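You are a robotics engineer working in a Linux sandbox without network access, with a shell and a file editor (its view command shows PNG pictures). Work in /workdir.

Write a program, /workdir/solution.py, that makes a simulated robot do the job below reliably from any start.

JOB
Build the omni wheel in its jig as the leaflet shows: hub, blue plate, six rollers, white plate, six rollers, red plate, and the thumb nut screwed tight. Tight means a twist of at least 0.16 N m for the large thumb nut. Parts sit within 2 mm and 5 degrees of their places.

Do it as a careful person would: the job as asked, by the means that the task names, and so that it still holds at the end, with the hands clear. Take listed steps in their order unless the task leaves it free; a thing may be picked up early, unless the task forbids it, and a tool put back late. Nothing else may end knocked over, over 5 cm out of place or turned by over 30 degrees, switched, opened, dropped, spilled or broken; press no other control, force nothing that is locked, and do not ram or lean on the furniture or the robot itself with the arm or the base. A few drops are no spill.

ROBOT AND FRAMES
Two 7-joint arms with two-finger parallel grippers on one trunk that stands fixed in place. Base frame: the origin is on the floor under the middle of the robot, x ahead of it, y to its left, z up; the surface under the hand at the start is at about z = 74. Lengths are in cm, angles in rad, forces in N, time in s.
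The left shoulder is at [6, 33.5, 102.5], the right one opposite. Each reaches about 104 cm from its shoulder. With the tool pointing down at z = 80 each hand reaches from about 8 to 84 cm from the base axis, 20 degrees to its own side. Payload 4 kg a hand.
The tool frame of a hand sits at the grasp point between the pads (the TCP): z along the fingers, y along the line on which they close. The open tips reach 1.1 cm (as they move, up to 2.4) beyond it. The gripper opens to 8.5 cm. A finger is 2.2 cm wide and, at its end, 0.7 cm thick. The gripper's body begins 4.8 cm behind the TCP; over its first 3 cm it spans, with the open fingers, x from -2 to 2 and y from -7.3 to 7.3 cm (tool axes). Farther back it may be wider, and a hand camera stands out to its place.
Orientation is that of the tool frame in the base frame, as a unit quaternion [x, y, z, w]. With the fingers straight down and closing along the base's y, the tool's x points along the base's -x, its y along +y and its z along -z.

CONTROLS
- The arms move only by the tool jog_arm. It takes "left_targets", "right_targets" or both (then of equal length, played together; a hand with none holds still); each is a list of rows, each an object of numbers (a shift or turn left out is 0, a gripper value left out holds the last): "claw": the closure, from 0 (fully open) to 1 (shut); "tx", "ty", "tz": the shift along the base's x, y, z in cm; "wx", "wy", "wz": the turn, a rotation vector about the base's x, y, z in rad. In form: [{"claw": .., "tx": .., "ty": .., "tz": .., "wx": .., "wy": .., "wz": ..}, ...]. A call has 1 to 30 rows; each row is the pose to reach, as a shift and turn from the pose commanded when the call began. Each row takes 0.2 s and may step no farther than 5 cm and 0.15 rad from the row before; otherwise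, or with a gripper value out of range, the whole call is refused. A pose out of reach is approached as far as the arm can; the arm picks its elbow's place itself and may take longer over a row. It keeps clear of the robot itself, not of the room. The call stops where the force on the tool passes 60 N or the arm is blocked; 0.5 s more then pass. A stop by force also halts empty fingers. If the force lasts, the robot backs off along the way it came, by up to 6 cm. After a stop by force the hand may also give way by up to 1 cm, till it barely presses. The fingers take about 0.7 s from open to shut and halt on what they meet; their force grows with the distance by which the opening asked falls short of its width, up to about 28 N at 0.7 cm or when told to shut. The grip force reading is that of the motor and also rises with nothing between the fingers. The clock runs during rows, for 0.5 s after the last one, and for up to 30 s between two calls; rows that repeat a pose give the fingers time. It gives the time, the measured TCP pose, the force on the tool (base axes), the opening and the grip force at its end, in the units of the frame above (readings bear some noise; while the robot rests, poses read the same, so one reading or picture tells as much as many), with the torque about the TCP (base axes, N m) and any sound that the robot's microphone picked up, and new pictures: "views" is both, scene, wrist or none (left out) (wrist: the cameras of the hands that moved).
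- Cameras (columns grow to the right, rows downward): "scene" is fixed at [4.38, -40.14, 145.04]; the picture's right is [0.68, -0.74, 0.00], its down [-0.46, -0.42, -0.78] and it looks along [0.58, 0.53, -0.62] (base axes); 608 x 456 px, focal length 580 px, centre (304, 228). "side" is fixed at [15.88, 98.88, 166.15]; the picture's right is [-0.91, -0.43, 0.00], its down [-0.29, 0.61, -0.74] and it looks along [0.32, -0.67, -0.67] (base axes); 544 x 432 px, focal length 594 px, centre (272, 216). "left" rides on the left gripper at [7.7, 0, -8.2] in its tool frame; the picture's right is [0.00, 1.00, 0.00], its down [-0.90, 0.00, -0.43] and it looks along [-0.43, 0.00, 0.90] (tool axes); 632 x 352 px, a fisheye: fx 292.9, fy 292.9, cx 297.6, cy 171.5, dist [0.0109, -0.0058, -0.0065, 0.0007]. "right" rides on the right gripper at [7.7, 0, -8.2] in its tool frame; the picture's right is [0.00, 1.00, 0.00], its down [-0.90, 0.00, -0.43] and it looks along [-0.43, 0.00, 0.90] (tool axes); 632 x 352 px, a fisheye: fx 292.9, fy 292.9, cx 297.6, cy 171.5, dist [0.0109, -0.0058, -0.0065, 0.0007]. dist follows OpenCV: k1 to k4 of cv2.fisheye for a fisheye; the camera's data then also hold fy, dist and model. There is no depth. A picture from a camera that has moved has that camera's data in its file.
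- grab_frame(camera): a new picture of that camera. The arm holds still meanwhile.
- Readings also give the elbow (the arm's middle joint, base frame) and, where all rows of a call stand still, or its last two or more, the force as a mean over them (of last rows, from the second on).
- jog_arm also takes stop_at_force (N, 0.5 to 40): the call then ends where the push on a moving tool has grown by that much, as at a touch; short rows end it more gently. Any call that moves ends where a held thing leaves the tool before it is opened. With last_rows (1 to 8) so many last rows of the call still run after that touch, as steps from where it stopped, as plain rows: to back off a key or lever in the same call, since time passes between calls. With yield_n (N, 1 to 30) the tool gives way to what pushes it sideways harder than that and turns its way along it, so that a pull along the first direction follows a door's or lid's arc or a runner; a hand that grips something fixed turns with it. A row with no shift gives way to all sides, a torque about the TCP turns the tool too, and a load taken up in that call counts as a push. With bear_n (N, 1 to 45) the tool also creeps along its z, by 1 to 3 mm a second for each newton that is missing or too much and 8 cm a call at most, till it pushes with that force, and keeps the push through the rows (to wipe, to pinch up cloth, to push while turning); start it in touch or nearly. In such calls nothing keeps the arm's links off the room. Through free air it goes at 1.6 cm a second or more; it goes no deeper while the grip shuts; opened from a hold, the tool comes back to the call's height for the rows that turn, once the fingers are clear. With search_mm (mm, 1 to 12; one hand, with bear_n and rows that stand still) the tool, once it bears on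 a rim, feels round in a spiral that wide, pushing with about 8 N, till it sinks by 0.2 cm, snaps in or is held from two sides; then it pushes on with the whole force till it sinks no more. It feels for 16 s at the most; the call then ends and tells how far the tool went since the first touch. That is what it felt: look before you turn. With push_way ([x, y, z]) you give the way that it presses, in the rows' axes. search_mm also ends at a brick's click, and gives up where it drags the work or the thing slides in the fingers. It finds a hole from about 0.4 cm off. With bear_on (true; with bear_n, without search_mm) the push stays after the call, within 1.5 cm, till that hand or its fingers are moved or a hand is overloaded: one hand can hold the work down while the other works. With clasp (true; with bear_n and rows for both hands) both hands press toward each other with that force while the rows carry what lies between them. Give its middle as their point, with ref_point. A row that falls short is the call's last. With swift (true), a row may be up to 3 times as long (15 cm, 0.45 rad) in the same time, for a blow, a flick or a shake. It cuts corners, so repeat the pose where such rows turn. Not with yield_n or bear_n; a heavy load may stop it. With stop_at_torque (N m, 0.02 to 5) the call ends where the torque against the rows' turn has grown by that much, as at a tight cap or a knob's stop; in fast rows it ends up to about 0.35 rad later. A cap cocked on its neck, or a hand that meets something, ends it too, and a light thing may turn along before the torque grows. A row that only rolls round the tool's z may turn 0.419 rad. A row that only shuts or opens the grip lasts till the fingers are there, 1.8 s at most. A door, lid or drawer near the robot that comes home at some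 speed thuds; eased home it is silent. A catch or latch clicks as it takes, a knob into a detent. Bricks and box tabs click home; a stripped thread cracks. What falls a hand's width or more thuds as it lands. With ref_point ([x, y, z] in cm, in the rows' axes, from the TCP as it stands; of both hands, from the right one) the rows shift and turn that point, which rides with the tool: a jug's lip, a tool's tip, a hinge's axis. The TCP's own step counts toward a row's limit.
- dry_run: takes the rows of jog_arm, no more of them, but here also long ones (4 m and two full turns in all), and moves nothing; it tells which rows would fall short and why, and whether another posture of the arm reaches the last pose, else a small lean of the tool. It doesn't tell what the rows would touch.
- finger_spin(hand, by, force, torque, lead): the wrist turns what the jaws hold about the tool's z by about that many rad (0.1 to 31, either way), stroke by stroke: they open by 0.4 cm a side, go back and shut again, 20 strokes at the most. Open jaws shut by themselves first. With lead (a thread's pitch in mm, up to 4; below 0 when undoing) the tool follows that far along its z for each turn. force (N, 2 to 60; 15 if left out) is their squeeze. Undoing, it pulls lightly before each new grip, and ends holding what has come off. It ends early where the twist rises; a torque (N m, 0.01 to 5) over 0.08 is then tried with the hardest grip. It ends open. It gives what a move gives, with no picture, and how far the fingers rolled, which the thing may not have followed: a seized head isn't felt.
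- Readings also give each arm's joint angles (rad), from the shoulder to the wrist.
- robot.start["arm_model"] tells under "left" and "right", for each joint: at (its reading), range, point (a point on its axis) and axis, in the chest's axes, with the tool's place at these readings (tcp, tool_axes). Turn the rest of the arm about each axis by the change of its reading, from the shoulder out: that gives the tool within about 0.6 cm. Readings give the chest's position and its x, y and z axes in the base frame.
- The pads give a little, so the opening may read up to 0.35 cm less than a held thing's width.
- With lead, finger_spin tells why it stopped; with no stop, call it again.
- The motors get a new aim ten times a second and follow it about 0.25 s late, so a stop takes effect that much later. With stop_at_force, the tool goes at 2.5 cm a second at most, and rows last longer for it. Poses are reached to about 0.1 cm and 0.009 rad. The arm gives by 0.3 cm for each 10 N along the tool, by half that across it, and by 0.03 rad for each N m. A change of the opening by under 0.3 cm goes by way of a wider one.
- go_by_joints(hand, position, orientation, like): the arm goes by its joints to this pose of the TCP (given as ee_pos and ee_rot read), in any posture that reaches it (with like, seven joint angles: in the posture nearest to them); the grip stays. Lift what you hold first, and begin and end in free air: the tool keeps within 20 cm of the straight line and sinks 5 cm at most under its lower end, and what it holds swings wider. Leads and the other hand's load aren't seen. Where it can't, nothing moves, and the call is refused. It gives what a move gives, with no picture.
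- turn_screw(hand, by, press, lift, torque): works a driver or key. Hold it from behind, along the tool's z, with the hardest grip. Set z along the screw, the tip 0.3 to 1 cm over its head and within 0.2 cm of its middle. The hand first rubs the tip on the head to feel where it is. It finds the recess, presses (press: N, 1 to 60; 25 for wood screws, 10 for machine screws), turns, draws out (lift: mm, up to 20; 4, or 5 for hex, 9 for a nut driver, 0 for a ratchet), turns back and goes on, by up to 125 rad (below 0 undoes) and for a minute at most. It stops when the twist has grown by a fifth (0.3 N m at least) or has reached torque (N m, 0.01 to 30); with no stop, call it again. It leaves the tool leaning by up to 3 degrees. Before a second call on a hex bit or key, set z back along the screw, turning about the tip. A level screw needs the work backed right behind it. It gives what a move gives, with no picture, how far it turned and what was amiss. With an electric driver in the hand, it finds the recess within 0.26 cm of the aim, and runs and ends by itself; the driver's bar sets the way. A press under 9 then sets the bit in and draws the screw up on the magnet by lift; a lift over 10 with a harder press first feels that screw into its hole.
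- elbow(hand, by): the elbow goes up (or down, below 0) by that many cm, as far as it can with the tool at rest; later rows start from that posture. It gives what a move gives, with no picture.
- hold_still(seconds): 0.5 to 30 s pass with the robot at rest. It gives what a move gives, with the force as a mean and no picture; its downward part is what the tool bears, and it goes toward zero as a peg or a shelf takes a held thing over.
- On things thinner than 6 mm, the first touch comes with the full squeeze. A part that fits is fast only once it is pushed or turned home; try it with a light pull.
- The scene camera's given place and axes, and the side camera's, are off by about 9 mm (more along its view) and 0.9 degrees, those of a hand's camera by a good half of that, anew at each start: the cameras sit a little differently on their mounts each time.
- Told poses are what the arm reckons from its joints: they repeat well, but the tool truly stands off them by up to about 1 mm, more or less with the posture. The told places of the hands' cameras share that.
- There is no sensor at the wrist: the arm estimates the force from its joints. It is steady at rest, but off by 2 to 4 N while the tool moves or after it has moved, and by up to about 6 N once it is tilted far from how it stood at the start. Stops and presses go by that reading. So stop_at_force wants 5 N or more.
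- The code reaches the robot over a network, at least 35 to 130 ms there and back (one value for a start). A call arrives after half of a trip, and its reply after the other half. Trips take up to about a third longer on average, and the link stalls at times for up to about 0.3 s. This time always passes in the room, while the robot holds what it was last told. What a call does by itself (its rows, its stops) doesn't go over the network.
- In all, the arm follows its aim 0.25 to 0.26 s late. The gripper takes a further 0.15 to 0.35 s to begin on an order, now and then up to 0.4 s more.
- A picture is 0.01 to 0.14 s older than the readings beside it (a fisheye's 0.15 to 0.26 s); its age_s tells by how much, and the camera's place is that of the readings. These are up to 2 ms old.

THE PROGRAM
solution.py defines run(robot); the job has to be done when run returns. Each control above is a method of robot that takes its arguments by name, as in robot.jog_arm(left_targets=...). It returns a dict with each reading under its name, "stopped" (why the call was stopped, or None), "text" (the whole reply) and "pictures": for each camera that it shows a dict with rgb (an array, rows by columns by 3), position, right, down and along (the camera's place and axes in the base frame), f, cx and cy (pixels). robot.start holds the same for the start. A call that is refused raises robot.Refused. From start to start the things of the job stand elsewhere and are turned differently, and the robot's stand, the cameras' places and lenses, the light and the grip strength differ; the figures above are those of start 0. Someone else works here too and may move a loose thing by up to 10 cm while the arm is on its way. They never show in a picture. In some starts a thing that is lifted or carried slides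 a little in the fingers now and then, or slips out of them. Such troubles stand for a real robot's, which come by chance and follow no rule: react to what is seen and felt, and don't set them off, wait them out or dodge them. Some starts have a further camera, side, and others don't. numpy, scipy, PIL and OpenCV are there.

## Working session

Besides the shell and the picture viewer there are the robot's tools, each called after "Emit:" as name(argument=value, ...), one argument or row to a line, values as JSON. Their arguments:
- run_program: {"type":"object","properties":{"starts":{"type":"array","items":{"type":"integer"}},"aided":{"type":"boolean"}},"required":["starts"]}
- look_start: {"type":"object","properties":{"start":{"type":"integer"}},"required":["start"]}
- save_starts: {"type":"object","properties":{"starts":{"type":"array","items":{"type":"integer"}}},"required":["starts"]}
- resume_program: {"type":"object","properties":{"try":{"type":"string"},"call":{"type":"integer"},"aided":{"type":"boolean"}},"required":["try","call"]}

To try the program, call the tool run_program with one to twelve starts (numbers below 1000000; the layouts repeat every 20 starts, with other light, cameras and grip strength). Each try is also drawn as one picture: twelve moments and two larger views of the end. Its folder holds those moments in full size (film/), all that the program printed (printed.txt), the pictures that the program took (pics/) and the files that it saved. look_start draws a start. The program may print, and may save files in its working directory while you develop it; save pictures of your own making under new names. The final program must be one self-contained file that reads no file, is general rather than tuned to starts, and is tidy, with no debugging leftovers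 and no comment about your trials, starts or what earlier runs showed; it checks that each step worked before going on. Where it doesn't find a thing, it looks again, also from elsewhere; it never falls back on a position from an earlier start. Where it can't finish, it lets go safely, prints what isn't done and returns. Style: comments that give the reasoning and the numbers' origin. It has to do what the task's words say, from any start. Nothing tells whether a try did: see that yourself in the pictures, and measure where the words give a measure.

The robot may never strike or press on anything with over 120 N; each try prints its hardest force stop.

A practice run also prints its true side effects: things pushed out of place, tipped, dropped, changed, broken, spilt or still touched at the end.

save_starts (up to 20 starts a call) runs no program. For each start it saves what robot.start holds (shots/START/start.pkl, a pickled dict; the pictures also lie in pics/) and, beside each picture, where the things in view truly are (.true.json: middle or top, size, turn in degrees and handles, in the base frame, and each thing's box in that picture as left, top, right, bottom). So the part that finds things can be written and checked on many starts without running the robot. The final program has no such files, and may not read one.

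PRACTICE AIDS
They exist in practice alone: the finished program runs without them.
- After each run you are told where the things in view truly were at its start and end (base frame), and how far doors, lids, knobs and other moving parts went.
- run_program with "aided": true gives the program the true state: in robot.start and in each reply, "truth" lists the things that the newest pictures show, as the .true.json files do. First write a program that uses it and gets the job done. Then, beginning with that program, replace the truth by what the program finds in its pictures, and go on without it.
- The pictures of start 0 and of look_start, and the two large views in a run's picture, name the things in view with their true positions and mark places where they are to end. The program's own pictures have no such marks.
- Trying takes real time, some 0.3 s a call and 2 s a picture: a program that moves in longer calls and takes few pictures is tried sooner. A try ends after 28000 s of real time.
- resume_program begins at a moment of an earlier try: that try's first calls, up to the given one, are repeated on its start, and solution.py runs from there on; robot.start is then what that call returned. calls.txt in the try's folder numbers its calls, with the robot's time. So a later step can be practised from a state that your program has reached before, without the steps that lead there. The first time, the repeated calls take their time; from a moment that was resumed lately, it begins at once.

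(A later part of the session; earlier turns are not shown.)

```bash
cd /workdir && sed -n 420,900p solution.py
```

```text
class Leaflet:
    """The leaflet and its prop: the origin is the middle of its foot, x points behind it."""
    HALF, HIGH, DEEP, SLOPE = 21.0, 26.0, 19.0, np.tan(np.radians(30))
    size = 38.0

    def edges(self, eye):
        return np.vstack([line((0, self.HALF, 0), (0, -self.HALF, 0), 60)]
                         + [line((0, y, 0), (12 * self.SLOPE, y, 12), 20) for y in (self.HALF, -self.HALF)])

    def holds(self, P, margin):
        front = P[..., 2] * self.SLOPE
        return between(P[..., 0], front, self.DEEP, margin) & in_box(P, self.DEEP, self.HALF, 0, self.HIGH, margin)


HUB, NUT, ROLLER, JIG, TRAY, RACK, LEAFLET = Hub(), Nut(), Roller(), Jig(), Tray(), Rack(), Leaflet()
BLUE = Plate(thick=1.0, star=1.0, hole=0.0, slots=True)
WHITE = Plate(thick=2.4, star=1.5, hole=SIXTH / 2, slots=True)
RED = Plate(thick=0.9, star=0.9, hole=SIXTH / 2, slots=False)


# --------------------------------------------------------------- pictures

# The hand camera's told pose in the tool's frame.
TOLD_MOUNT = pose((7.68, 0, -8.24), (0, 0, np.pi / 2)) @ roll(-0.4446)
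# Edges are sorted by their direction into this many classes.
SLANTS = 12


def sample(image, pixels, how=cv2.INTER_LINEAR):
    pixels = pixels.astype(np.float32)
    return cv2.remap(image, pixels[..., 0], pixels[..., 1], how, borderMode=cv2.BORDER_REPLICATE)


class View:
    """A picture of a hand's camera, with the tool's pose at that moment."""

    def __init__(self, picture, mount, width):
        told = pose(picture["position"])
        axes = np.array([picture["right"], picture["down"], picture["along"]]).T
        told[:3, :3] = Rotation.from_matrix(axes).as_matrix()
        self.tool = told @ inv(TOLD_MOUNT)
        self.mount = mount
        self.fingers = Fingers(width)
        self.rgb = cv2.GaussianBlur(np.asarray(picture["rgb"], np.float32), (0, 0), 0.6)
        self.focal, self.dist = picture["f"], picture["dist"]
        # The told centre counts from the picture's corner, OpenCV from a pixel's middle.
        self.centre = np.array([picture["cx"], picture["cy"]]) - 0.5

    @property
    def camera(self):
        return self.tool @ self.mount

    @cached_property
    def finger_mask(self):
        points = np.mgrid[-2:2.1:0.25, -9:9:0.25, -9:3:0.25].reshape(3, -1).T
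        pixels = self.pixels(apply(inv(self.mount), points[self.fingers.holds(points, 0.1)]))
        mask = np.zeros(self.rgb.shape[:2], np.uint8)
        mask[tuple(pixels[self.shows(pixels, 0)].astype(int).T[::-1])] = 255
        return cv2.dilate(mask, np.ones((13, 13)))

    @cached_property
    def edge_distances(self):
        """For each of some slants, how far each pixel is from an edge that runs so."""
        dx, dy = (cv2.Sobel(self.rgb, -1, *order) for order in ((1, 0), (0, 1)))
        # A Sobel response of 45 is a slope of 6 levels a pixel, twice what the grain makes.
        edges = cv2.Canny(dx.astype(np.int16), dy.astype(np.int16), 25, 45, L2gradient=True) > self.finger_mask
        slant = np.arctan2(-2 * np.sum(dx * dy, axis=2), np.sum(dy * dy - dx * dx, axis=2)) / 2
        return np.array([cv2.distanceTransform(np.uint8(~(edges & (abs(wrap(slant - a, np.pi)) < 0.3))), cv2.DIST_L2, 3)
                         for a in np.arange(SLANTS) * np.pi / SLANTS])

    def pixels(self, points):
        """Fisheye projection of points given in the camera's frame."""
        r = np.hypot(points[..., 0], points[..., 1]) + 1e-9
        angle = np.arctan2(r, points[..., 2])
        bent = angle * np.polyval([*self.dist[::-1], 1], np.minimum(angle, 1.3) ** 2)
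        return self.focal * points[..., :2] * (bent / r)[..., None] + self.centre

    def project(self, points):
        return self.pixels(apply(inv(self.camera), points))

    def shows(self, pixels, border=4):
        """Are the pixels in the picture and in the lens's circle of 1.08 rad?"""
        rows, columns = self.rgb.shape[:2]
        return (between(pixels[..., 0], 0, columns - 1, -border) & between(pixels[..., 1], 0, rows - 1, -border)
                & (norm(pixels - self.centre, axis=-1) < 1.08 * self.focal - border))

    def find_edges(self, edges, reach):
        """For model edges (camera frame), the strongest near step of colour
        across each: whether there is one, its pixel and the edge's normal."""
        pixels = self.pixels(edges[:, :3])
        along = unit(self.pixels(edges[:, :3] + 0.01 * edges[:, 3:]) - pixels)
        normal = np.c_[along[:, 1], -along[:, 0]]
        offsets = np.arange(-reach - 1, reach + 1.01, 0.5)
        scan = pixels[:, None] + offsets[:, None] * normal[:, None]
        before, middle, after = (sample(self.rgb, scan + k * along[:, None], cv2.INTER_CUBIC) for k in (-1, 0, 1))
        profile = (before + middle + after) / 3
        step = norm(profile[:, 2:] - profile[:, :-2], axis=2)
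        askew = norm(after - before, axis=2)[:, 2:-2] / 2
        low, peak, high = step[:, :-2], step[:, 1:-1], step[:, 2:]
        # The grain makes steps of up to 3 levels; an edge over 30 degrees askew is another one.
        strength = np.where((peak > low) & (peak >= high) & (peak > 3.5) & (askew < 0.6 * peak), peak, 0)
        best = np.argmax(strength * np.exp(-0.5 * (offsets[2:-2] / reach) ** 2), axis=1)
        at = np.arange(len(best)), best
        # The top of a parabola through three samples places the edge between them.
        curvature = np.minimum(low[at] - 2 * peak[at] + high[at], -1e-6)
        offset = offsets[2:-2][best] + 0.25 * (low[at] - high[at]) / curvature
        return strength[at] > 0, pixels + offset[:, None] * normal, normal


def hidden(points, eye, shape, margin):
    """Which points does the shape hide from the eye? All in the shape's frame. A margin
    below zero is for the shape's own points, next to which the sight is probed finely."""
    sight = unit(eye - points)
    nearest = -np.sum(points * sight, axis=1)
    close = norm(points + np.maximum(nearest, 0)[:, None] * sight, axis=1) < shape.size
    result = np.zeros(len(points), bool)
    if margin < 0:
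        steps = np.r_[0.08:2:0.12, 2:9:0.3][None]
    else:
        steps = nearest[close, None] + np.arange(-shape.size, shape.size, 0.3)
        steps = np.clip(steps, 0.25, norm(eye - points[close], axis=1, keepdims=True))
    result[close] = shape.holds(points[close, None] + steps[..., None] * sight[close, None], margin).any(axis=1)
    return result


class Sighting:
    """One shape in one view. where(x) is its pose in the camera's frame for the
    unknowns x of a fit; others are (shape, pose in the room) that may hide it."""

    def __init__(self, view, shape, where, others=()):
        self.view, self.shape, self.where = view, shape, where
        self.others = [] if shape is view.fingers else [(view.fingers, view.tool), *others]

    def choose_edges(self, x):
        T = self.where(x)
        eye = inv(T)[:3, 3]
        edges = self.shape.edges(eye)
        edges = edges[self.view.shows(self.view.pixels(apply(T, edges[:, :3])))]
        if self.others:
            edges = edges[~hidden(edges[:, :3], eye, self.shape, -0.03)]
        self.in_view = len(edges)
        for shape, place in self.others:
            to_other = inv(place) @ self.view.camera
            edges = edges[~hidden(apply(to_other @ T, edges[:, :3]), to_other[:3, 3], shape, 0.08)]
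        self.edges = edges

    def match(self, x, reach):
        self.points, self.pixels, self.normals = np.zeros((0, 3)), np.zeros((0, 2)), np.zeros((0, 2))
        if len(self.edges):
            found, pixels, normals = self.view.find_edges(moved(self.where(x), self.edges), reach)
            self.points, self.pixels, self.normals = self.edges[found, :3], pixels[found], normals[found]

    def misfit(self, x):
        return np.sum((self.view.pixels(apply(self.where(x), self.points)) - self.pixels) * self.normals, axis=1)


def fit(sightings, spread, reaches):
    """Find the unknowns, expected within spread of zero, that lay the model edges
    on those of the pictures. The search narrows through reaches (px). Also gives
    the share of edge samples that are met within 0.8 px."""
    spread = np.asarray(spread, float)
    x = np.zeros(len(spread))

    def misfit(x):
        return np.concatenate([s.misfit(x) for s in sightings])

    for round_, reach in enumerate(reaches):
        for s in sightings:
            if round_ in (0, len(reaches) - 2):
                s.choose_edges(x)
            s.match(x, reach)
        now = misfit(x)
        slopes = np.array([(misfit(x + 1e-4 * e) - now) / 1e-4 for e in np.eye(len(x))]).T
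        change = 0 * x
        for _ in range(4):
            # Cauchy weights; an edge is good to about 0.7 px, as neighbours err alike.
            weight = 2 / (1 + ((now + slopes @ change) / (reach / 3)) ** 2)
            change = -np.linalg.solve(slopes.T * weight @ slopes + np.diag(spread ** -2),
                                      slopes.T @ (weight * now) + x / spread ** 2)
        x = x + change
    # A few samples of a thing that is mostly hidden prove nothing.
    due = sum(max(len(s.edges), 0.4 * s.in_view) for s in sightings)
    return x, np.sum(abs(misfit(x)) < 0.8) / max(20, due)


def calibrate(views):
    """The camera's true pose on the tool, from the fingers at several openings."""
    lights = [np.log(np.clip(cv2.GaussianBlur(view.rgb.max(axis=2), (0, 0), 1.5), 30, 120)) for view in views]
    results = []
    # Try shifts of up to three times the stated error, which is largest along the view.
    for depth in np.arange(-2.4, 2.41, 0.3):
        shifts = np.mgrid[-1.6:1.61:0.1, -1.6:1.61:0.1, 0:1].reshape(3, -1).T + (0, 0, depth)
        score = 0
        for view, light in zip(views, lights):
            for grow in (0.15, -0.15):
                points = apply(inv(TOLD_MOUNT), view.fingers.silhouette(grow)[::2, :3])
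                score += np.sign(grow) * sample(light, view.pixels(points - shifts[:, None])).mean(axis=1)
        rough = TOLD_MOUNT @ pose(shifts[np.argmax(score)])
        sightings = [Sighting(view, view.fingers, lambda x: inv(rough @ pose(x[:3], x[3:]))) for view in views]
        x, share = fit(sightings, [0.5] * 3 + [0.006] * 3, (5, 4, 3, 2, 1.5, 1.5))
        results.append((rough @ pose(x[:3], x[3:]), share))
    return max(results, key=itemgetter(1))


# ---------------------------------------------------------- finding things

# Expected errors of a guess along and about a thing's own axes. 0.004 rad is
# what the calibration leaves of the camera's turn.
STANDING = (0.5, 0.5, 0.1, 0.004, 0.004, 0.2)
LOOSE = (0.5, 0.5, 0.6, 0.08, 0.08, 0.2)
# How far from the model's edges those of the picture are sought, round by round, in px.
WIDE, NARROW = (8, 6, 4, 3, 2, 1.5), (4, 3, 2, 1.5)


def best_views(views, point):
    """The three nearest of the views that show a point."""
    showing = [view for view in views if view.shows(view.project(point), 15)]
    return sorted(showing or views, key=lambda view: norm(view.camera[:3, 3] - point))[:3]


def locate(shape, guess, views, spread, others, reaches):
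    """Refine a pose by the edges in some views; gives it and the share of edges met."""
    def sighting(k, view):
        to_camera = inv(view.camera) @ guess
        slack = slice(3 * k + 3, 3 * k + 6)
        return Sighting(view, shape, lambda x: to_camera @ pose(x[:3] + (x[slack] if k else 0), x[3:6]), others)

    # Told poses disagree by about half a millimetre, so later views may shift against the first.
    x, share = fit([sighting(k, view) for k, view in enumerate(views)],
                   [*spread] + [0.05] * 3 * (len(views) - 1), reaches)
    return guess @ pose(x[:3], x[3:6]), share


def ramp(values, low, high):
    return np.clip((values - low) / (high - low), 0, 1)


def excess(rgb, more, less):
    """How far one colour channel exceeds another, as a share of the channels' sum. Wood
    has 0.05 to 0.12 more red than green, and up to 0.13 more green than blue."""
    return (rgb[..., more] - rgb[..., less]) / (rgb.sum(axis=-1) + 20)


def blueness(rgb):
    return ramp(excess(rgb, 2, 0), 0.12, 0.22)


def redness(rgb):
    return ramp(excess(rgb, 0, 1), 0.2, 0.3)


def greyness(rgb):
    return ramp(excess(rgb, 2, 0), -0.16, -0.04)


def brassiness(rgb):
    """Brass is poorer in blue than wood; where it mirrors the lamp, it glares in a pale yellow."""
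    yellow = ramp(excess(rgb, 1, 2) + 0.13 * (rgb[..., 1] > 240), 0.13, 0.23)
    return yellow * between(excess(rgb, 0, 1), 0, 0.18, 0.04)


def steeliness(rgb):
    """Light and without a hue, like steel or the white plate."""
    return ramp(np.ptp(rgb, axis=-1) / (rgb.sum(axis=-1) + 20), 0.16, 0.1) * ramp(rgb.max(axis=-1), 50, 80)


def blackness(rgb):
    return ramp(np.ptp(rgb, axis=-1), 35, 20) * ramp(rgb.max(axis=-1), 120, 90)


def paleness(rgb):
    """Paper, steel and the white plate are far richer in blue than wood and grey plastic."""
    return np.log(np.clip(rgb[..., 2], 60, 230))


def darkness(rgb):
    return -np.log(np.clip(rgb.max(axis=-1), 50, 130))


COLOURS = {HUB: steeliness, BLUE: blueness, WHITE: steeliness, RED: redness, ROLLER: blackness, NUT: brassiness}


def contrast(place, view):
    """How many times lighter a picture is beside a roller at some place than on its darker flank."""
    across = unit(np.cross(place[:3, 0], (view.camera - place)[:3, 3]))
    lines = apply(place, lattice(np.linspace(-1.2, 1.2, 7), 0, 0)) + np.outer((0.6, -0.6, 1.7, -1.7), across)[:, None]
    light = np.median(sample(view.rgb, view.project(lines)).max(axis=2), axis=1)
    return light[2:].max() / (light[:2].min() + 1)


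class Pattern:
    """How a resting thing looks from above: level outlines, run anticlockwise,
    with more of some colour at gap inside them than outside. rests are the
    poses that look like this, spread is how well a match tells them."""

    def __init__(self, rests, colour, outlines, gap, period, spread):
        self.rests, self.colour, self.spread = rests, colour, spread
        edges = np.vstack(outlines)
        out = gap * np.cross(edges[:, 3:], UP)
        self.probes = np.vstack([edges[:, :3] - out, edges[:, :3] + out])
        self.weights = np.repeat([1, -1], len(edges)) / len(edges)
        # From one yaw to the next the farthest probe moves by one gap.
        self.yaws = np.arange(0, period, gap / norm(edges[:, :2], axis=1).max()) if period else [0.0]


def flat_pattern(z, colour, edges, gap, period, spread=STANDING):
    rest = rise(TABLE + z)
    return [Pattern([rest], colour, [moved(rest, edges)], gap, period, spread)]


PATTERNS = {
    JIG: flat_pattern(JIG.BASE, greyness, rectangle(JIG.LONG, JIG.WIDE, 0), 0.6, np.pi),
    TRAY: flat_pattern(TRAY.THICK, greyness, rectangle(TRAY.LONG, TRAY.WIDE, 0), 0.8, np.pi),
    # The rack is square; only its rails tell which way it is turned.
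    RACK: [Pattern([level(0, 0, TABLE + RACK.HIGH, yaw) for yaw in (0, np.pi / 2)], greyness,
                   [rectangle(RACK.HALF, RACK.HALF, TABLE + RACK.HIGH + RACK.FLOOR)], 0.6, np.pi / 2, STANDING)],
    LEAFLET: flat_pattern(0, paleness, outline([(4, 21), (0, 21), (0, -21), (4, -21)], 0, 0.5), 1.0, 2 * np.pi),
    # The tray's stands hold the plates 2 cm over the table.
    BLUE: flat_pattern(2 + BLUE.thick, blueness, RED.top, 0.3, SIXTH, LOOSE),
    WHITE: flat_pattern(2 + WHITE.thick, paleness, RED.top, 0.3, SIXTH, LOOSE),
    RED: flat_pattern(2 + RED.thick, redness, RED.top, 0.3, SIXTH, LOOSE),
    # The nut lies flat or leans on an edge. Upside down is tried first, since that adds only the collar's edge.
    NUT: [Pattern([rise(TABLE + 0.7) @ pitch(np.pi), rise(TABLE + 2)]
                  + [level(0, 0, TABLE + 1.6, k * SIXTH) @ pitch(0.6) @ rise(0.4) for k in range(6)],
                  brassiness, [arc(NUT.RIM, TABLE + 1.6, 36), arc(NUT.BORE, TABLE + 1.6, 8) * BACKWARD],
                  0.4, 0, (0.5, 0.5, 0.6, 0.15, 0.15, 0.001))],
    # The hub stands or lies.
    HUB: [Pattern([level(0, 0, TABLE + 0.2, k * SIXTH / 3) for k in range(3)], paleness,
                  [arc(HUB.FLANGE, TABLE + 1.6, 36), arc(HUB.FLAT, TABLE + 5.8, 18)],
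                  0.4, 0, (0.5, 0.5, 0.4, 0.02, 0.02, 0.3)),
          Pattern([spin(end) @ level(-2.8, 0, TABLE + 2.2) @ pitch(HUB.LYING) @ spin(turn)
                   for end in (0, np.pi) for turn in (0, SIXTH / 2)], paleness,
                  [rectangle(2.8, HUB.FLAT, TABLE + 2, 0.3)], 0.5, np.pi, (0.5, 0.5, 0.5, 0.15, 0.08, 0.3))],
    ROLLER: flat_pattern(1.6, darkness, rectangle(ROLLER.HALF, 1.0, 0, 0.3), 0.45, np.pi,
                         (0.5, 0.5, 0.8, 0.001, 0.1, 0.3)),
}
CELL = 0.2   # of a map of the table; the survey's pictures have 1 to 2 mm a pixel


def mosaic(views, colour, xs, ys, z):
    """A map of a colour at one height; each spot is taken mainly from the nearest view."""
    grid = np.stack(np.meshgrid(xs, ys, [z], indexing="ij"), axis=-1)[:, :, 0]
    total, weights = 0, 1e-12
    for view in views:
        pixels = view.project(grid)
        seen = view.shows(pixels) & (sample(view.finger_mask, pixels) == 0)
        weight = seen * (30 / norm(grid - view.camera[:3, 3], axis=-1)) ** 10
        total, weights = total + weight * sample(colour(view.rgb), pixels), weights + weight
    return (total / weights).astype(np.float32), (weights > 1e-9).astype(np.float32)


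def scan(pattern, views, area, lift=0.0):
    """The level poses in an area (x from, x to, y from, y to) that match a pattern, the best first."""
    half = int(norm(pattern.probes[:, :2], axis=1).max() / CELL) + 2
    xs, ys = (np.arange(low - half * CELL, high + half * CELL, CELL) for low, high in (area[:2], area[2:]))
    layers = []
    for z in np.unique(pattern.probes[:, 2]):
        plan, seen = mosaic(views, pattern.colour, xs, ys, z + lift)
        # Unseen spots get the colour of their surroundings, so that they make no edges.
        around = cv2.blur(plan * seen, (41, 41)) + 1e-4 * plan.sum() / (seen.sum() + 1)
        layers.append((z, np.where(seen > 0, plan, around / (cv2.blur(seen, (41, 41)) + 1e-4))))
    best, best_yaw = np.full((len(xs), len(ys)), -np.inf, np.float32), np.zeros((len(xs), len(ys)))
    for yaw in pattern.yaws:
        cells = np.round(apply(spin(yaw), pattern.probes)[:, :2] / CELL).astype(int) + half
        score = 0
        for z, plan in layers:
            kernel, here = np.zeros((2 * half + 1,) * 2, np.float32), pattern.probes[:, 2] == z
            np.add.at(kernel, tuple(cells[here].T), pattern.weights[here])
            score = score + cv2.filter2D(plan, -1, kernel)
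        score = cv2.GaussianBlur(score, (0, 0), 1.0)
        best_yaw[score > best] = yaw
        best = np.maximum(best, score)
    # The wood's grain scores under 0.06.
    peaks = np.argwhere(((best == cv2.dilate(best, np.ones((11, 11)))) & (best > 0.06))[half:-half, half:-half]) + half
    peaks = sorted(map(tuple, peaks), key=lambda cell: -best[cell])
    return [(best[i, j], level(xs[i], ys[j], lift, best_yaw[i, j])) for i, j in peaks]


@cache
def aspects(shape):
    """Directions all round a part, and 48 of the edge samples that show from each."""
    directions, samples = unit(np.random.default_rng(0).normal(size=(300, 3))), []
    for eye in 25 * directions:
        edges = shape.edges(eye)
        edges = edges[~hidden(edges[:, :3], eye, shape, -0.03)]
        samples.append(edges[np.linspace(0, len(edges) - 1, 48).astype(int)])
    return directions, np.array(samples)


def likeness(shape, poses, view, blur):
    """For many poses at once, how near the shape's edges lie to like edges of a view; blur is in px."""
    poses = inv(view.camera) @ poses
    to_camera, places = poses[:, :3, :3].transpose(0, 2, 1), poses[:, None, :3, 3]
    directions, samples = aspects(shape)
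    edges = samples[np.argmin(np.sum(to_camera * places, axis=2) @ directions.T, axis=1)]
    pixels, ahead = (view.pixels((edges[..., :3] + k * edges[..., 3:]) @ to_camera + places) for k in (0, 0.01))
    slants = np.round(heading((ahead - pixels).T).T / np.pi * SLANTS).astype(int) % SLANTS
    shown = view.shows(pixels)
    columns, rows = np.moveaxis(np.round(pixels).astype(int), -1, 0) * shown
    return np.mean(shown * np.exp(-view.edge_distances[slants, rows, columns] / blur), axis=1)


def slides(shape, hold, view):
    """The likeliest of the poses to which a held part can slide and turn without leaving the pads."""
    changes = lattice(np.arange(-2, 2.1, 0.2), np.arange(-1, 3.5, 0.2), np.arange(-1, 1.05, 0.1))
    poses = view.tool @ np.array([pitch(turn) @ level(x, 0, z) for x, z, turn in changes]) @ hold
    return poses[np.argsort(-likeness(shape, poses, view, 3))[:16]]


def tumble(shape, guess, views, taken):
    """Poses near a guess, turned in any way, that suit the views' edges, the best first.
    The best of many random poses climb by ever smaller random steps. They are kept out
    of other things, which taken(points) tells."""
    chance = np.random.default_rng(0)
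    middle, inner = body(shape).mean(axis=0), body(shape)[:30]
    steps = np.arange(-shape.size - 2, shape.size + 2, 0.3)
    corner = apply(guess, middle) + steps[0]
    solid = taken(apply(guess, middle) + lattice(steps, steps, steps)).reshape([len(steps)] * 3)

    def scores(poses, blur):
        points = inner @ poses[:, :3, :3].transpose(0, 2, 1) + poses[:, None, :3, 3]
        x, y, z = np.clip(np.round((points - corner) / 0.3), 0, len(steps) - 1).astype(int).T
        return np.mean([likeness(shape, poses, view, blur) for view in views], axis=0) - solid[y, x, z].mean(axis=0)

    def shaken(poses, count, turn, shift):
        change = np.tile(np.eye(4), (len(poses) * count, 1, 1))
        change[:, :3, :3] = Rotation.from_rotvec(chance.normal(0, turn, (len(change), 3))).as_matrix()
        change[:, :3, 3] = chance.normal(middle, shift, (len(change), 3))
        change[::count] = pose(middle)
        return np.repeat(poses, count, axis=0) @ change @ pose(-middle)

    # A plate is too flat to come to rest steeply.
    poses = shaken([guess], 12000, 0.17 if isinstance(shape, Plate) else 2, 1.0)
    best = np.argsort(-scores(poses, 4))[:80]
    for size in np.geomspace(0.35, 0.03, 18):
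        poses = shaken(poses[best], 12, size / norm(inner - middle, axis=1).mean(), size)
        score = scores(poses, 1 + 8 * size)
        best = np.argmax(score.reshape(-1, 12), axis=1) + np.arange(0, len(score), 12)
    return poses[best[np.argsort(-score[best])]]

# ------------------------------------------------------------------ hands

DOWN = np.diag([-1.0, 1, -1, 1])
FULL_OPENING = 8.53   # as the gripper reads it
# The force reading errs by up to 4 N in motion; this much is a sure touch that harms nothing.
TOUCH = 6.5


class Trouble(Exception):
    """A step did not go as planned; it may be tried again."""


def tool_pose(place, yaw, lean=(0, 0, 0)):
    """The tool pointing down, turned by yaw and then leant by a rotation vector."""
    return pose(place, lean) @ spin(yaw) @ DOWN


def yaw_and_lean(T):
    lean = swing(-UP, T[:3, 2])
    return yaw_of(pose(turn=-lean) @ T @ DOWN), lean


class Hand:
    """One arm with its gripper and camera. tool is its measured pose and aim the commanded
    one; load is the part in the fingers and hold that part's pose in the tool's frame."""
    # The lengths of the arm's model; the reach leaves the elbow a little bent.
    UPPER_ARM, FOREARM, WRIST, REACH = 42.1, 31.4, 30.95, 72.5

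    def __init__(self, robot, side):
        self.robot, self.side = robot, side
        self.sign = 1 if side == "left" else -1
        self.shoulder = np.add(robot.start["chest position"], robot.start["arm_model"][side]["point"][1])
        # Home is 28 cm over the table and far enough out to leave the middle to the other arm.
        self.home = tool_pose((38, 38 * self.sign, 102), 0.5 * self.sign)
        self.mount, self.mount_share = TOLD_MOUNT, 0.0
        self.load = self.hold = None
        self.failed = []
        self.read(robot.start)

    def read(self, reply, aim=None):
```

```bash
cd /workdir && sed -n 900,1340p solution.py
```

```text
    def read(self, reply, aim=None):
        """Take in a reply. The commanded pose isn't told: it is followed from the
        rows, and taken from the measured one wherever a call ended otherwise."""
        turn = Rotation.from_quat(reply[self.side + "_ee_rot"]).as_rotvec()
        self.tool = pose(reply[self.side + "_ee_pos"], turn)
        self.width = reply[self.side + "_grip_width"]
        self.last_joint = reply[self.side + "_joint angles"][6]
        followed = aim is not None and not reply["stopped"] and norm((aim - self.tool)[:3, 3]) < 0.15
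        self.aim = aim if followed else self.tool
        if self.load:
            self.load.place = self.tool @ self.hold
            if self.width < widths(self.load, self.hold)[0] - 0.6:   # the pads give by 0.35 at most
                self.load.lost, self.load = True, None
                raise Trouble("it slipped out of the fingers")
        return reply

    def arm(self, T):
        """From the shoulder to the wrist."""
        return apply(T, (0, 0, -self.WRIST)) - self.shoulder

    def wrist_joints(self, T):
        """The last three joints with the elbow straight up. The last one, the roll, is
        counted from 0 to 2 pi: its range ends where the camera faces the shoulder."""
        arm = self.arm(T)
        far = norm(arm)
        cosine = (far ** 2 + self.FOREARM ** 2 - self.UPPER_ARM ** 2) / (2 * far * self.FOREARM)
        forearm = spin(heading(arm)) @ pitch(np.arccos(np.clip(cosine, -1, 1)) - np.arcsin(arm[2] / far))
        R = forearm[:3, :3].T @ T[:3, :3]
        return (np.arctan2(R[1, 2], -R[2, 2]), np.arccos(R[0, 2]),
                self.sign * np.arctan2(-R[0, 1], -R[0, 0]) % (2 * np.pi))

    def roll(self, T):
        return self.wrist_joints(T)[2]

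    def reaches(self, T):
        """Is the wrist in reach, ahead of the trunk, not straight and well within the model's ranges?
        It and the tool also keep 18 cm from the other hand's home, and off poses that have failed."""
        arm = self.arm(T)
        beyond = max(-self.sign * y for y in (T[1, 3], self.shoulder[1] + arm[1]))
        if (not 28 < norm(arm) < self.REACH or arm[0] < 16 or beyond > 20
                or any(norm(T - failed) < 0.4 for failed in self.failed)):
            return False
        swivel, bend, rolled = self.wrist_joints(T)
        return abs(swivel) < 1.6 and 0.4 < bend < 1.95 and 0.15 < rolled < 2 * np.pi - 0.5

    def lined_up(self, T):
        """Is the tool turned like T, and over it or behind it?"""
        off = inv(self.aim) @ T
        return np.trace(off) > 3.96 and min(apart(self.aim, T), norm(off[:2, 3])) < 1.2 and off[2, 3] < 8

    def way(self, A, B, step):
        """Poses from A to B that keep under a row's 0.15 rad and within the last joint's range."""
        (yaw, lean), (last_yaw, last_lean) = yaw_and_lean(A), yaw_and_lean(B)
        turn = self.sign * (self.roll(B) - self.roll(A)) + heading(self.arm(B)) - heading(self.arm(A))
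        turn += wrap(last_yaw - yaw - turn)
        shift, tip = (B - A)[:3, 3], last_lean - lean
        count = int(max(norm(shift) / step, np.hypot(turn, norm(tip)) / 0.12)) + 1
        return [tool_pose(A[:3, 3] + k * shift, yaw + k * turn, lean + k * tip)
                for k in np.arange(1, count + 1) / count]

    def play(self, poses, width=None, **options):
        """Go through poses, one a row; tells why that stopped, if it did."""
        claw = {} if width is None else {"claw": float(np.clip(1 - width / FULL_OPENING, 0, 1))}
        for start in range(0, len(poses), 24):
            batch = poses[start:start + 24]
            steps = [np.r_[(T - self.aim)[:3, 3], turn_of(T @ inv(self.aim))].tolist() for T in batch]
            rows = [dict(zip(("tx", "ty", "tz", "wx", "wy", "wz"), step), **claw) for step in steps]
            reply = self.read(self.robot.jog_arm(**{self.side + "_targets": rows}, **options), batch[-1])
            if reply["stopped"]:
                return reply["stopped"]
        return None

    def move(self, *goals, step=3.5, **options):
        """Go straight through some goals; two more rows let the arm come to rest."""
        poses = [T for A, B in zip((self.aim, *goals), goals) for T in self.way(A, B, step)]
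        return self.play(poses + poses[-1:] * 2, **options)

    def settle(self, goal):
        """The arm stops up to a millimetre beside its aim. Nudge the aim till the miss
        across the tool is a third of that, content with a little less at each try."""
        for allowed in np.linspace(0.025, 0.06, 10):
            miss = (goal - self.tool)[:3, 3]
            if norm(miss * (1, 1, 0.3)) < allowed:
                break
            self.play([pose(0.6 * miss) @ self.aim])
        self.aim = goal

    def pinch(self, width):
        """Do the fingers shut on something so wide? Their tips advance meanwhile, so that is guarded like
        a move. A call also ends where the first pad to touch pushes the part; only a second stop counts."""
        stopped = all(self.play([self.aim] * 3, 0, stop_at_force=3 * TOUCH) for _ in range(2))
        return not stopped and abs(self.width - width) < 0.35

    def open(self, width):
        """A call ends where something leaves the fingers, so it may take two."""
        self.load = None
        if self.play([self.aim] * 3, width):
            self.play([self.aim] * 3, width)

    def unwind(self):
        """Roll to the middle of the last joint's range."""
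        angles = np.linspace(0, -self.sign * self.last_joint, int(abs(self.last_joint) / 0.14) + 2)
        self.play([self.aim @ spin(angle) for angle in (*angles[1:], angles[-1], angles[-1])])

    def look(self):
        return View(self.robot.grab_frame(camera=self.side)["pictures"][self.side], self.mount, self.width)

    def unfold(self):
        """Go home in the posture that reaches() is about: elbow up and out, wrist bent down."""
        like = [-0.15 * self.sign, 0.1, 0.0, 1.9, 0.0, 1.15, 2.7]
        self.read(self.robot.go_by_joints(hand=self.side, position=self.home[:3, 3].tolist(), like=like,
                                          orientation=Rotation.from_matrix(self.home[:3, :3]).as_quat().tolist()))


# -------------------------------------------------- how parts are handled

@dataclass
class Handling:
    width: float        # between the pads
    room: float         # how much wider the fingers open on the way to the part
    pinch: np.ndarray   # the pinched spot in the part's frame, with y across the pads
    depths: tuple       # how far the tips may pass that spot, the best first
    twins: list         # turns that leave the part as it is
    leans: tuple        # of the tool about the line on which it closes
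    seat_lean: float    # the most that the tool may lean when it puts the part in
    height: float       # of the part's origin over that of its base in the wheel
    lead: float         # how far over its seat the part meets the first rim
    rests: tuple        # tilts at which it may be set down, the best first


def turns(count):
    return [spin(2 * np.pi * k / count) for k in range(count)]


def either_way(*values):
    return (0, *(side * value for value in values for side in (1, -1)))


def plate_handling(plate, height):
    """Plates are held in two opposite notches, with the tips just short of the underside."""
    return Handling(width=2 * Plate.NOTCH, room=2.9, pinch=spin(np.pi / 2),
                    depths=(plate.star - 0.12, plate.star - 0.4),
                    twins=turns(6), leans=either_way(0.05, 0.1, 0.2), seat_lean=0.2,
                    height=height, lead=HUB.SHOULDER + plate.thick - height, rests=(0,))


HANDLING = {
    HUB: Handling(width=1.9, room=2.7, pinch=level(0, 0, 3.5, np.pi / 2), depths=(0.9,),
                  twins=turns(6), leans=either_way(0.1, 0.2, 0.35, 0.5), seat_lean=0.4,
                  height=0.1, lead=0.9, rests=(0, HUB.LYING)),
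    BLUE: plate_handling(BLUE, HUB.SEAT + BLUE.thick),
    WHITE: plate_handling(WHITE, HUB.SEAT + BLUE.thick + WHITE.thick),
    RED: plate_handling(RED, HUB.SEAT + BLUE.thick + WHITE.thick + RED.thick),
    # A roller is held by the very tips, so that it enters its pocket ahead of the fingers.
    ROLLER: Handling(width=2.15, room=1.25, pinch=rise(0), depths=(0.5, 0.25, 0.0, -0.2),
                     twins=[end @ roll(angle) for angle in either_way(0.1, 0.2, 0.35, 0.5) for end in turns(2)],
                     leans=either_way(0.1, 0.2, 0.4, 0.7, 1.0), seat_lean=0.3,
                     height=-0.3, lead=1.15, rests=(0, 0.6)),
    # The nut rights itself from 0.6 rad; from upside down it takes two grips, with a rest on its rim.
    NUT: Handling(width=3.15, room=2.05, pinch=rise(-NUT.DISC / 2), depths=(0.45, 0.2, 0.0),
                  twins=turns(12), leans=either_way(*np.arange(0.1, 0.75, 0.1)), seat_lean=0.08,
                  height=HUB.TOP - HUB.SHOULDER + NUT.HIGH, lead=0.0, rests=(0, 0.6, np.pi / 2)),
}
# How far a fit may take a part from where it is expected, along and about its own
# axes; 0.001 marks a turn that can't be seen or can't happen. A loose part is free,
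# a held one is lined up by the pads, a seated one has only the play of its seat.
PLATES = dict.fromkeys((BLUE, WHITE, RED), LOOSE)
FREE = {**PLATES, HUB: (0.5, 0.5, 0.5, 0.05, 0.05, 0.3),
        ROLLER: (0.5, 0.5, 0.6, 0.001, 0.1, 0.2), NUT: (0.5, 0.5, 0.6, 0.15, 0.15, 0.001)}
HELD = {**PLATES, HUB: (0.2, 0.2, 0.2, 0.01, 0.01, 0.001),
        ROLLER: (0.4, 0.03, 0.12, 0.001, 0.02, 0.01), NUT: (0.2, 0.2, 0.2, 0.02, 0.02, 0.001)}
SEATED = {**PLATES, HUB: (0.1, 0.1, 0.3, 0.02, 0.02, 0.01),
          ROLLER: (0.05, 0.2, 0.05, 0.001, 0.02, 0.05), NUT: FREE[NUT]}


def end_on(part, hold):
    """Is it a roller that is held by the ends of its pin?"""
    return part.shape is ROLLER and abs(hold[1, 0]) > 0.7


def widths(part, hold):
    """The fingers' opening on a part that they hold so, and on the way to it."""
    how = HANDLING[part.shape]
    width = 2 * ROLLER.PIN_END if end_on(part, hold) else how.width
    return width, width + how.room


def ways_to_hold(part):
    """Each way is a price, the part's pose in the tool's frame and the tool poses that take it so."""
    how, place, tilt = HANDLING[part.shape], part.place, tilt_of(part.place)
    toppled = part.shape in (HUB, NUT) and tilt > 0.9
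    ways = list(product(enumerate(how.depths), [0], how.leans, [how.pinch]))
    if toppled:
        # From above, with the pads' middle or corner. The turn that rights the part
        # is shared between the lean at the grip and that at the release.
        ways += product(enumerate((0.45, 0.2, 0.0)), either_way(0.8), either_way(0.25, 0.5, 0.7, 0.87),
                        [how.pinch @ pitch(tilt) @ end for end in turns(2)])
    if toppled or part.shape is NUT:
        place = place @ spin(heading(place[2]) - yaw_of(how.pinch))   # the first twin then closes level
    if part.shape is ROLLER:
        # One that has no room at its middle is taken near an end, or by its pin's ends.
        ways += product(enumerate(how.depths[:3]), [0], how.leans, [level(x, 0, 0) for x in (0.9, -0.9, 1.9, -1.9)])
        ways += product(enumerate(how.depths[:2]), [0], [0], [spin(np.pi / 2)])
    for (rank, depth), aside, lean, pinch in ways:
        tips = Fingers.reach(widths(part, inv(pinch))[0])
        grip = pinch @ pitch(lean) @ level(aside, 0, tips - depth) @ DOWN
        yield 2 * rank + 4 * abs(aside) + 6 * abs(pinch[0, 3]), inv(grip), [place @ twin @ grip for twin in how.twins]


# -------------------------------------------------------------- the bench

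# A true fit meets 60 to 100 % of the edge samples. One on clutter meets under half,
# though the best of a wide search may reach 60 %.
MET, SURE = 0.5, 0.65
NOTHING = None, 0


class Thing:
    """place is where a thing was last known, also while it is lost; slot is a roller's pose in the rack."""

    def __init__(self, name, shape, slot=None):
        self.name, self.shape, self.slot, self.place = name, shape, slot, None
        self.lost, self.racked, self.seated = True, slot is not None, False
        self.misses = []

    @property
    def middle(self):
        return middle_of(self.shape, self.place)

    def weigh(self, place, share, views):
        """By edges alone, clutter can pass for a part. So its colour has to show too (over 70 % of a
        true one does), and a fit's margin shrinks for each time that the part was missed there."""
        colour, points = COLOURS.get(self.shape), apply(place, body(self.shape))
        if colour:
            share *= ramp(max(colour(sample(view.rgb, view.project(points[None]))).mean() for view in views), 0.2, 0.6)
        if isinstance(self.shape, Plate) and unit((inv(place) @ views[0].camera)[:3, 3])[2] < 0.25:
            return 0   # seen edge-on, its outline would match any straight line
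        trust = np.prod([trust for middle, trust in self.misses if norm(points.mean(axis=0) - middle) < 2.5])
        return min(share, MET + (share - MET) * trust)

    def miss(self, why, trust):
        """Note that the part could not be had at its place, and how much trust in that place is left."""
        self.misses.append((self.middle, trust))
        self.lost = True
        return Trouble(why)


class Bench:
    """What is known of the things on the table."""

    def __init__(self):
        self.leaflet, self.jig = Thing("leaflet", LEAFLET), Thing("jig", JIG)
        self.tray, self.rack = Thing("tray", TRAY), Thing("rack", RACK)
        self.hub, self.nut = Thing("hub", HUB), Thing("thumb nut", NUT)
        self.plates = [Thing("blue plate", BLUE), Thing("white plate", WHITE), Thing("red plate", RED)]
        self.rollers = [Thing(f"roller {k + 1}", ROLLER, slot) for k, slot in enumerate(RACK.slots)]
        self.things = [self.leaflet, self.jig, self.tray, self.rack, *self.unseated()]

    def unseated(self):
        """The parts that are not in the wheel yet, in the leaflet's order."""
        blue, white, red = self.plates
        parts = [self.hub, blue, *self.rollers[:6], white, *self.rollers[6:], red, self.nut]
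        return [part for part in parts if not part.seated]

    def area(self):
        """Where things are looked for: x from, x to, y from, y to. At first that is all that the hands
        can reach; around the jig it ends short of the table's edges and of the next job's things."""
        if self.jig.lost:
            return np.array([18, 100, -55, 60])
        return self.jig.place[[0, 0, 1, 1], 3] + (-33, 38, -45, 57)

    def known(self, but):
        return [thing for thing in self.things if not thing.lost and thing not in but]

    def taken(self, points, margin=0.0, but=()):
        """Which points lie within a margin of a known thing, or under the table's top?"""
        taken = points[:, 2] < TABLE
        for thing in self.known(but):
            near = norm(points - thing.place[:3, 3], axis=1) < thing.shape.size + margin
            if near.any():
                taken[near] |= thing.shape.holds(apply(inv(thing.place), points[near]), margin)
        return taken

    def covers(self, points, margin, but=()):
        return self.taken(points, margin, but).any()

    def shift_to_clear(self, points, but):
        """The least shift that gets some points 1.2 cm clear of everything: upward and, if that is not
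        enough, backward. Beside the leaflet, which is too tall to be passed over, less room has to do."""
        def clear(shift):
            shifted = points + shift
            return not self.covers(shifted, 1.2, [*but, self.leaflet]) and not self.covers(shifted, 0.3, but)

        lifts = np.maximum(np.arange(1.2, 14, 0.3) + TABLE - points[:, 2].min(), 0)
        shifts = np.vstack([lattice(0, 0, lifts), lattice(-np.arange(12), 0, lifts[-1])])
        return shifts[bisect_left(shifts[:-1], True, key=clear)]

    def measure(self, thing, views, guesses, spread, searches=(NARROW, WIDE)):
        """The best fit from several guesses, and its share of edges met."""
        others = [(other.shape, other.place) for other in self.known([thing, self.tray])
                  if apart(other.place, guesses[0]) < other.shape.size + thing.shape.size + 4]
        best = guesses[0], 0
        for guess, reaches in product(guesses, searches):
            best = max(best, locate(thing.shape, guess, views, spread, others, reaches), key=itemgetter(1))
            if best[1] > 0.85:
                break
        return best

    def update(self, thing, place, share, needed=MET):
        """Take over a good fit. A tilt under 3 degrees is the fit's own error, as is a part sunk in the table."""
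        if share <= needed:
            return False
        if thing.shape is ROLLER:
            place = place @ roll(-np.arctan2(place[2, 1], place[2, 2]))   # its y is kept level
        if tilt_of(place) < 0.05:
            place = levelled(place)
        if thing.shape in HANDLING:
            place = rise(max(0, TABLE - 0.05 - lowest(thing.shape, place))) @ place
        thing.place, thing.lost = place, False
        return True

    def refine(self, thing, views):
        """Find a part again within a centimetre of where it is expected."""
        yaws = either_way(SIXTH / 3) if thing is self.hub else (0,)
        guesses = [level(x, y, 0) @ thing.place @ spin(yaw)
                   for x, y in ((0, 0), (0.5, 0), (-0.5, 0), (0, 0.5), (0, -0.5)) for yaw in yaws]
        if thing.racked:
            # The rails fix a roller's height and tilt. In the hand's shade it hardly stands out from the rack.
            return self.update(thing, *self.measure(thing, views, guesses, (0.5, 0.5, 0.02, 0.001, 0.005, 0.05)), 0.44)
        return self.update(thing, *self.measure(thing, views, guesses, FREE[thing.shape]))

    def refine_base(self, part, views):
        """The base can only have turned a little; the rest is the camera's error."""
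        base = self.base_of(part)
        self.update(base, *self.measure(base, views, [base.place], (0.2, 0.2, 0.03, 0.002, 0.002, 0.05)))

    def free(self, thing, place):
        """Is there room on the table for a thing? The hub doesn't count, since plates and nut go around it."""
        middle, area = middle_of(thing.shape, place), self.area()
        on_table = between(middle[:2], area[::2], area[1::2], 0).all()
        return on_table and not self.covers(middle[None], 0, [thing, self.hub])

    def hints(self, thing, views, area, lifts, count):
        """Places in an area, at some heights over the usual one, whose colours suggest a thing: each
        is a score, the poses that it may rest in and their spread. Each pattern's best come first."""
        hints = []
        for pattern in PATTERNS[thing.shape]:
            peaks = [peak for lift in lifts for peak in scan(pattern, views, area, lift)]
            peaks.sort(key=itemgetter(0), reverse=True)
            peaks = ((score, T) for score, T in peaks if self.free(thing, T @ pattern.rests[0]))
            hints += [(rank, score, [T @ rest for rest in pattern.rests], pattern.spread)
                      for rank, (score, T) in enumerate(islice(peaks, count))]
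        return [hint[1:] for hint in sorted(hints, key=itemgetter(0))]

    def sham_roller(self, place, views):
        """A roller's outline also fits a known roller on the same line of sight, and the gap
        between two. That lacks the contrast of a roller, which is at least 1.45."""
        sight = unit((place - views[0].camera)[:3, 3])
        doubled = any(norm(np.cross((roller.place - place)[:3, 3], sight)) < 0.3
                      for roller in self.rollers if not roller.lost)
        return doubled or np.mean([contrast(place, view) for view in views]) < 1.35

    def match(self, thing, views, guesses, spread):
        views = best_views(views, middle_of(thing.shape, guesses[0]))
        place, share = self.measure(thing, views, guesses, spread)
        if not self.free(thing, place) or (thing.shape is ROLLER and self.sham_roller(place, views)):
            return NOTHING
        return place, thing.weigh(place, share, views)

    def spot(self, thing, views):
        """The likeliest pose on the table of a thing that rests as usual, and its share of edges met."""
        matches = [(score, self.match(thing, views, guesses, spread))
                   for score, guesses, spread in self.hints(thing, views, self.area(), [0], 5)]
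        return max(matches, key=lambda match: match[0] + match[1][1], default=(0, NOTHING))[1]

    def spot_fallen(self, part, views, area):
        """The same for a part that may lie on other things, up to the hub's top, and turned in any way."""
        lifts = (-2, 0, 2, 4) if part in self.plates else (0, 1.5, 3, 4.5)
        last = [] if part.place is None else [[part.place]]
        best, tried = NOTHING, []
        for guesses in last + [hint[1] for hint in self.hints(part, views, area, lifts, 60)]:
            middle = middle_of(part.shape, guesses[0])
            if best[1] < 0.8 and all(norm(middle - other) > 2 for other in tried):
                tried.append(middle)
                tumbled = tumble(part.shape, guesses[0], best_views(views, middle), self.taken)
                best = max(best, self.match(part, views, [*guesses, *tumbled[:8]], FREE[part.shape]), key=itemgetter(1))
        return best

    def take_stock(self, views):
        """Find all that is not in the wheel. Rollers that lie in the rack go where it goes."""
        for thing in (self.leaflet, self.jig, self.rack, *self.plates, self.tray, self.nut, self.hub):
            if thing.lost or not (thing.seated or thing is self.jig):
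                self.update(thing, *self.spot(thing, views), MET if thing.place is None else SURE)
        for roller, slot in zip(self.rollers, [] if self.rack.lost else RACK.slots):
            place = level(*self.rack.place[:2, 3], TABLE + RACK.HIGH, yaw_of(self.rack.place)) @ slot
            if roller.racked and (roller.place is None or apart(roller.place, place) > 0.5):
                roller.place, roller.lost = place, False

    def top_plate(self):
        return next((plate for plate in self.plates[::-1] if plate.seated), None)

    def twist(self):
        """How far the wheel stands turned against the jig, within the hexagons' play."""
        plate = self.top_plate()
        return wrap(yaw_of(plate.place) + plate.shape.hole - yaw_of(self.jig.place), SIXTH) if plate else 0.0

    def base_of(self, part):
        """The thing that tells where a part belongs."""
        return self.top_plate() if part.shape in (ROLLER, NUT) else self.jig

    def seats(self, part):
        """The free places for a part in the wheel; the nut's is on top of the stud."""
        base = levelled(self.base_of(part).place) @ rise(HANDLING[part.shape].height)
        if part.shape is ROLLER:
            pockets = [base @ spin(k * SIXTH) @ level(Plate.AXLE, 0, 0, np.pi / 2) for k in range(6)]
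            taken = [roller.place for roller in self.rollers if roller.seated and roller is not part]
            return [T for T in pockets if all(norm((T - other)[:3, 3]) > 2 for other in taken)]
        return [base @ spin(self.twist() - part.shape.hole) if part in self.plates else base]

    def nearest_seat(self, part):
        seats = (seat @ twin for seat in self.seats(part) for twin in HANDLING[part.shape].twins)
        return levelled(min(seats, key=lambda seat: norm(seat - part.place)))

    def in_seat(self, part):
        """The bounds are what the pictures tell apart; a part caught on a rim lies at least 0.5 cm high."""
        off = inv(self.nearest_seat(part)) @ part.place
        askew = tilt_of(off) if part is self.nut else norm(turn_of(off))
        return norm(off[:2, 3]) < 0.3 and off[2, 3] < 0.35 and askew < 0.1

    def free_spot(self, part):
        """A bare spot of the table before the jig, where both hands can grip a part anew."""
        spots = lattice(np.arange(-24, 1, 3), np.arange(-30, 31, 3), 0)
        spots = spots[np.argsort(norm(spots - (-15, 0, 0), axis=1))] + (*self.jig.place[:2, 3], TABLE + 1)
        for margin in (8, 5, 2):
            for spot in spots:
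                if not self.covers(spot[None], norm(body(part.shape)[:, :2], axis=1).max() + margin, [part]):
                    return level(*spot[:2], TABLE)
        raise Trouble("there is no free spot on the table")


# ---------------------------------------------------------------- the job
```

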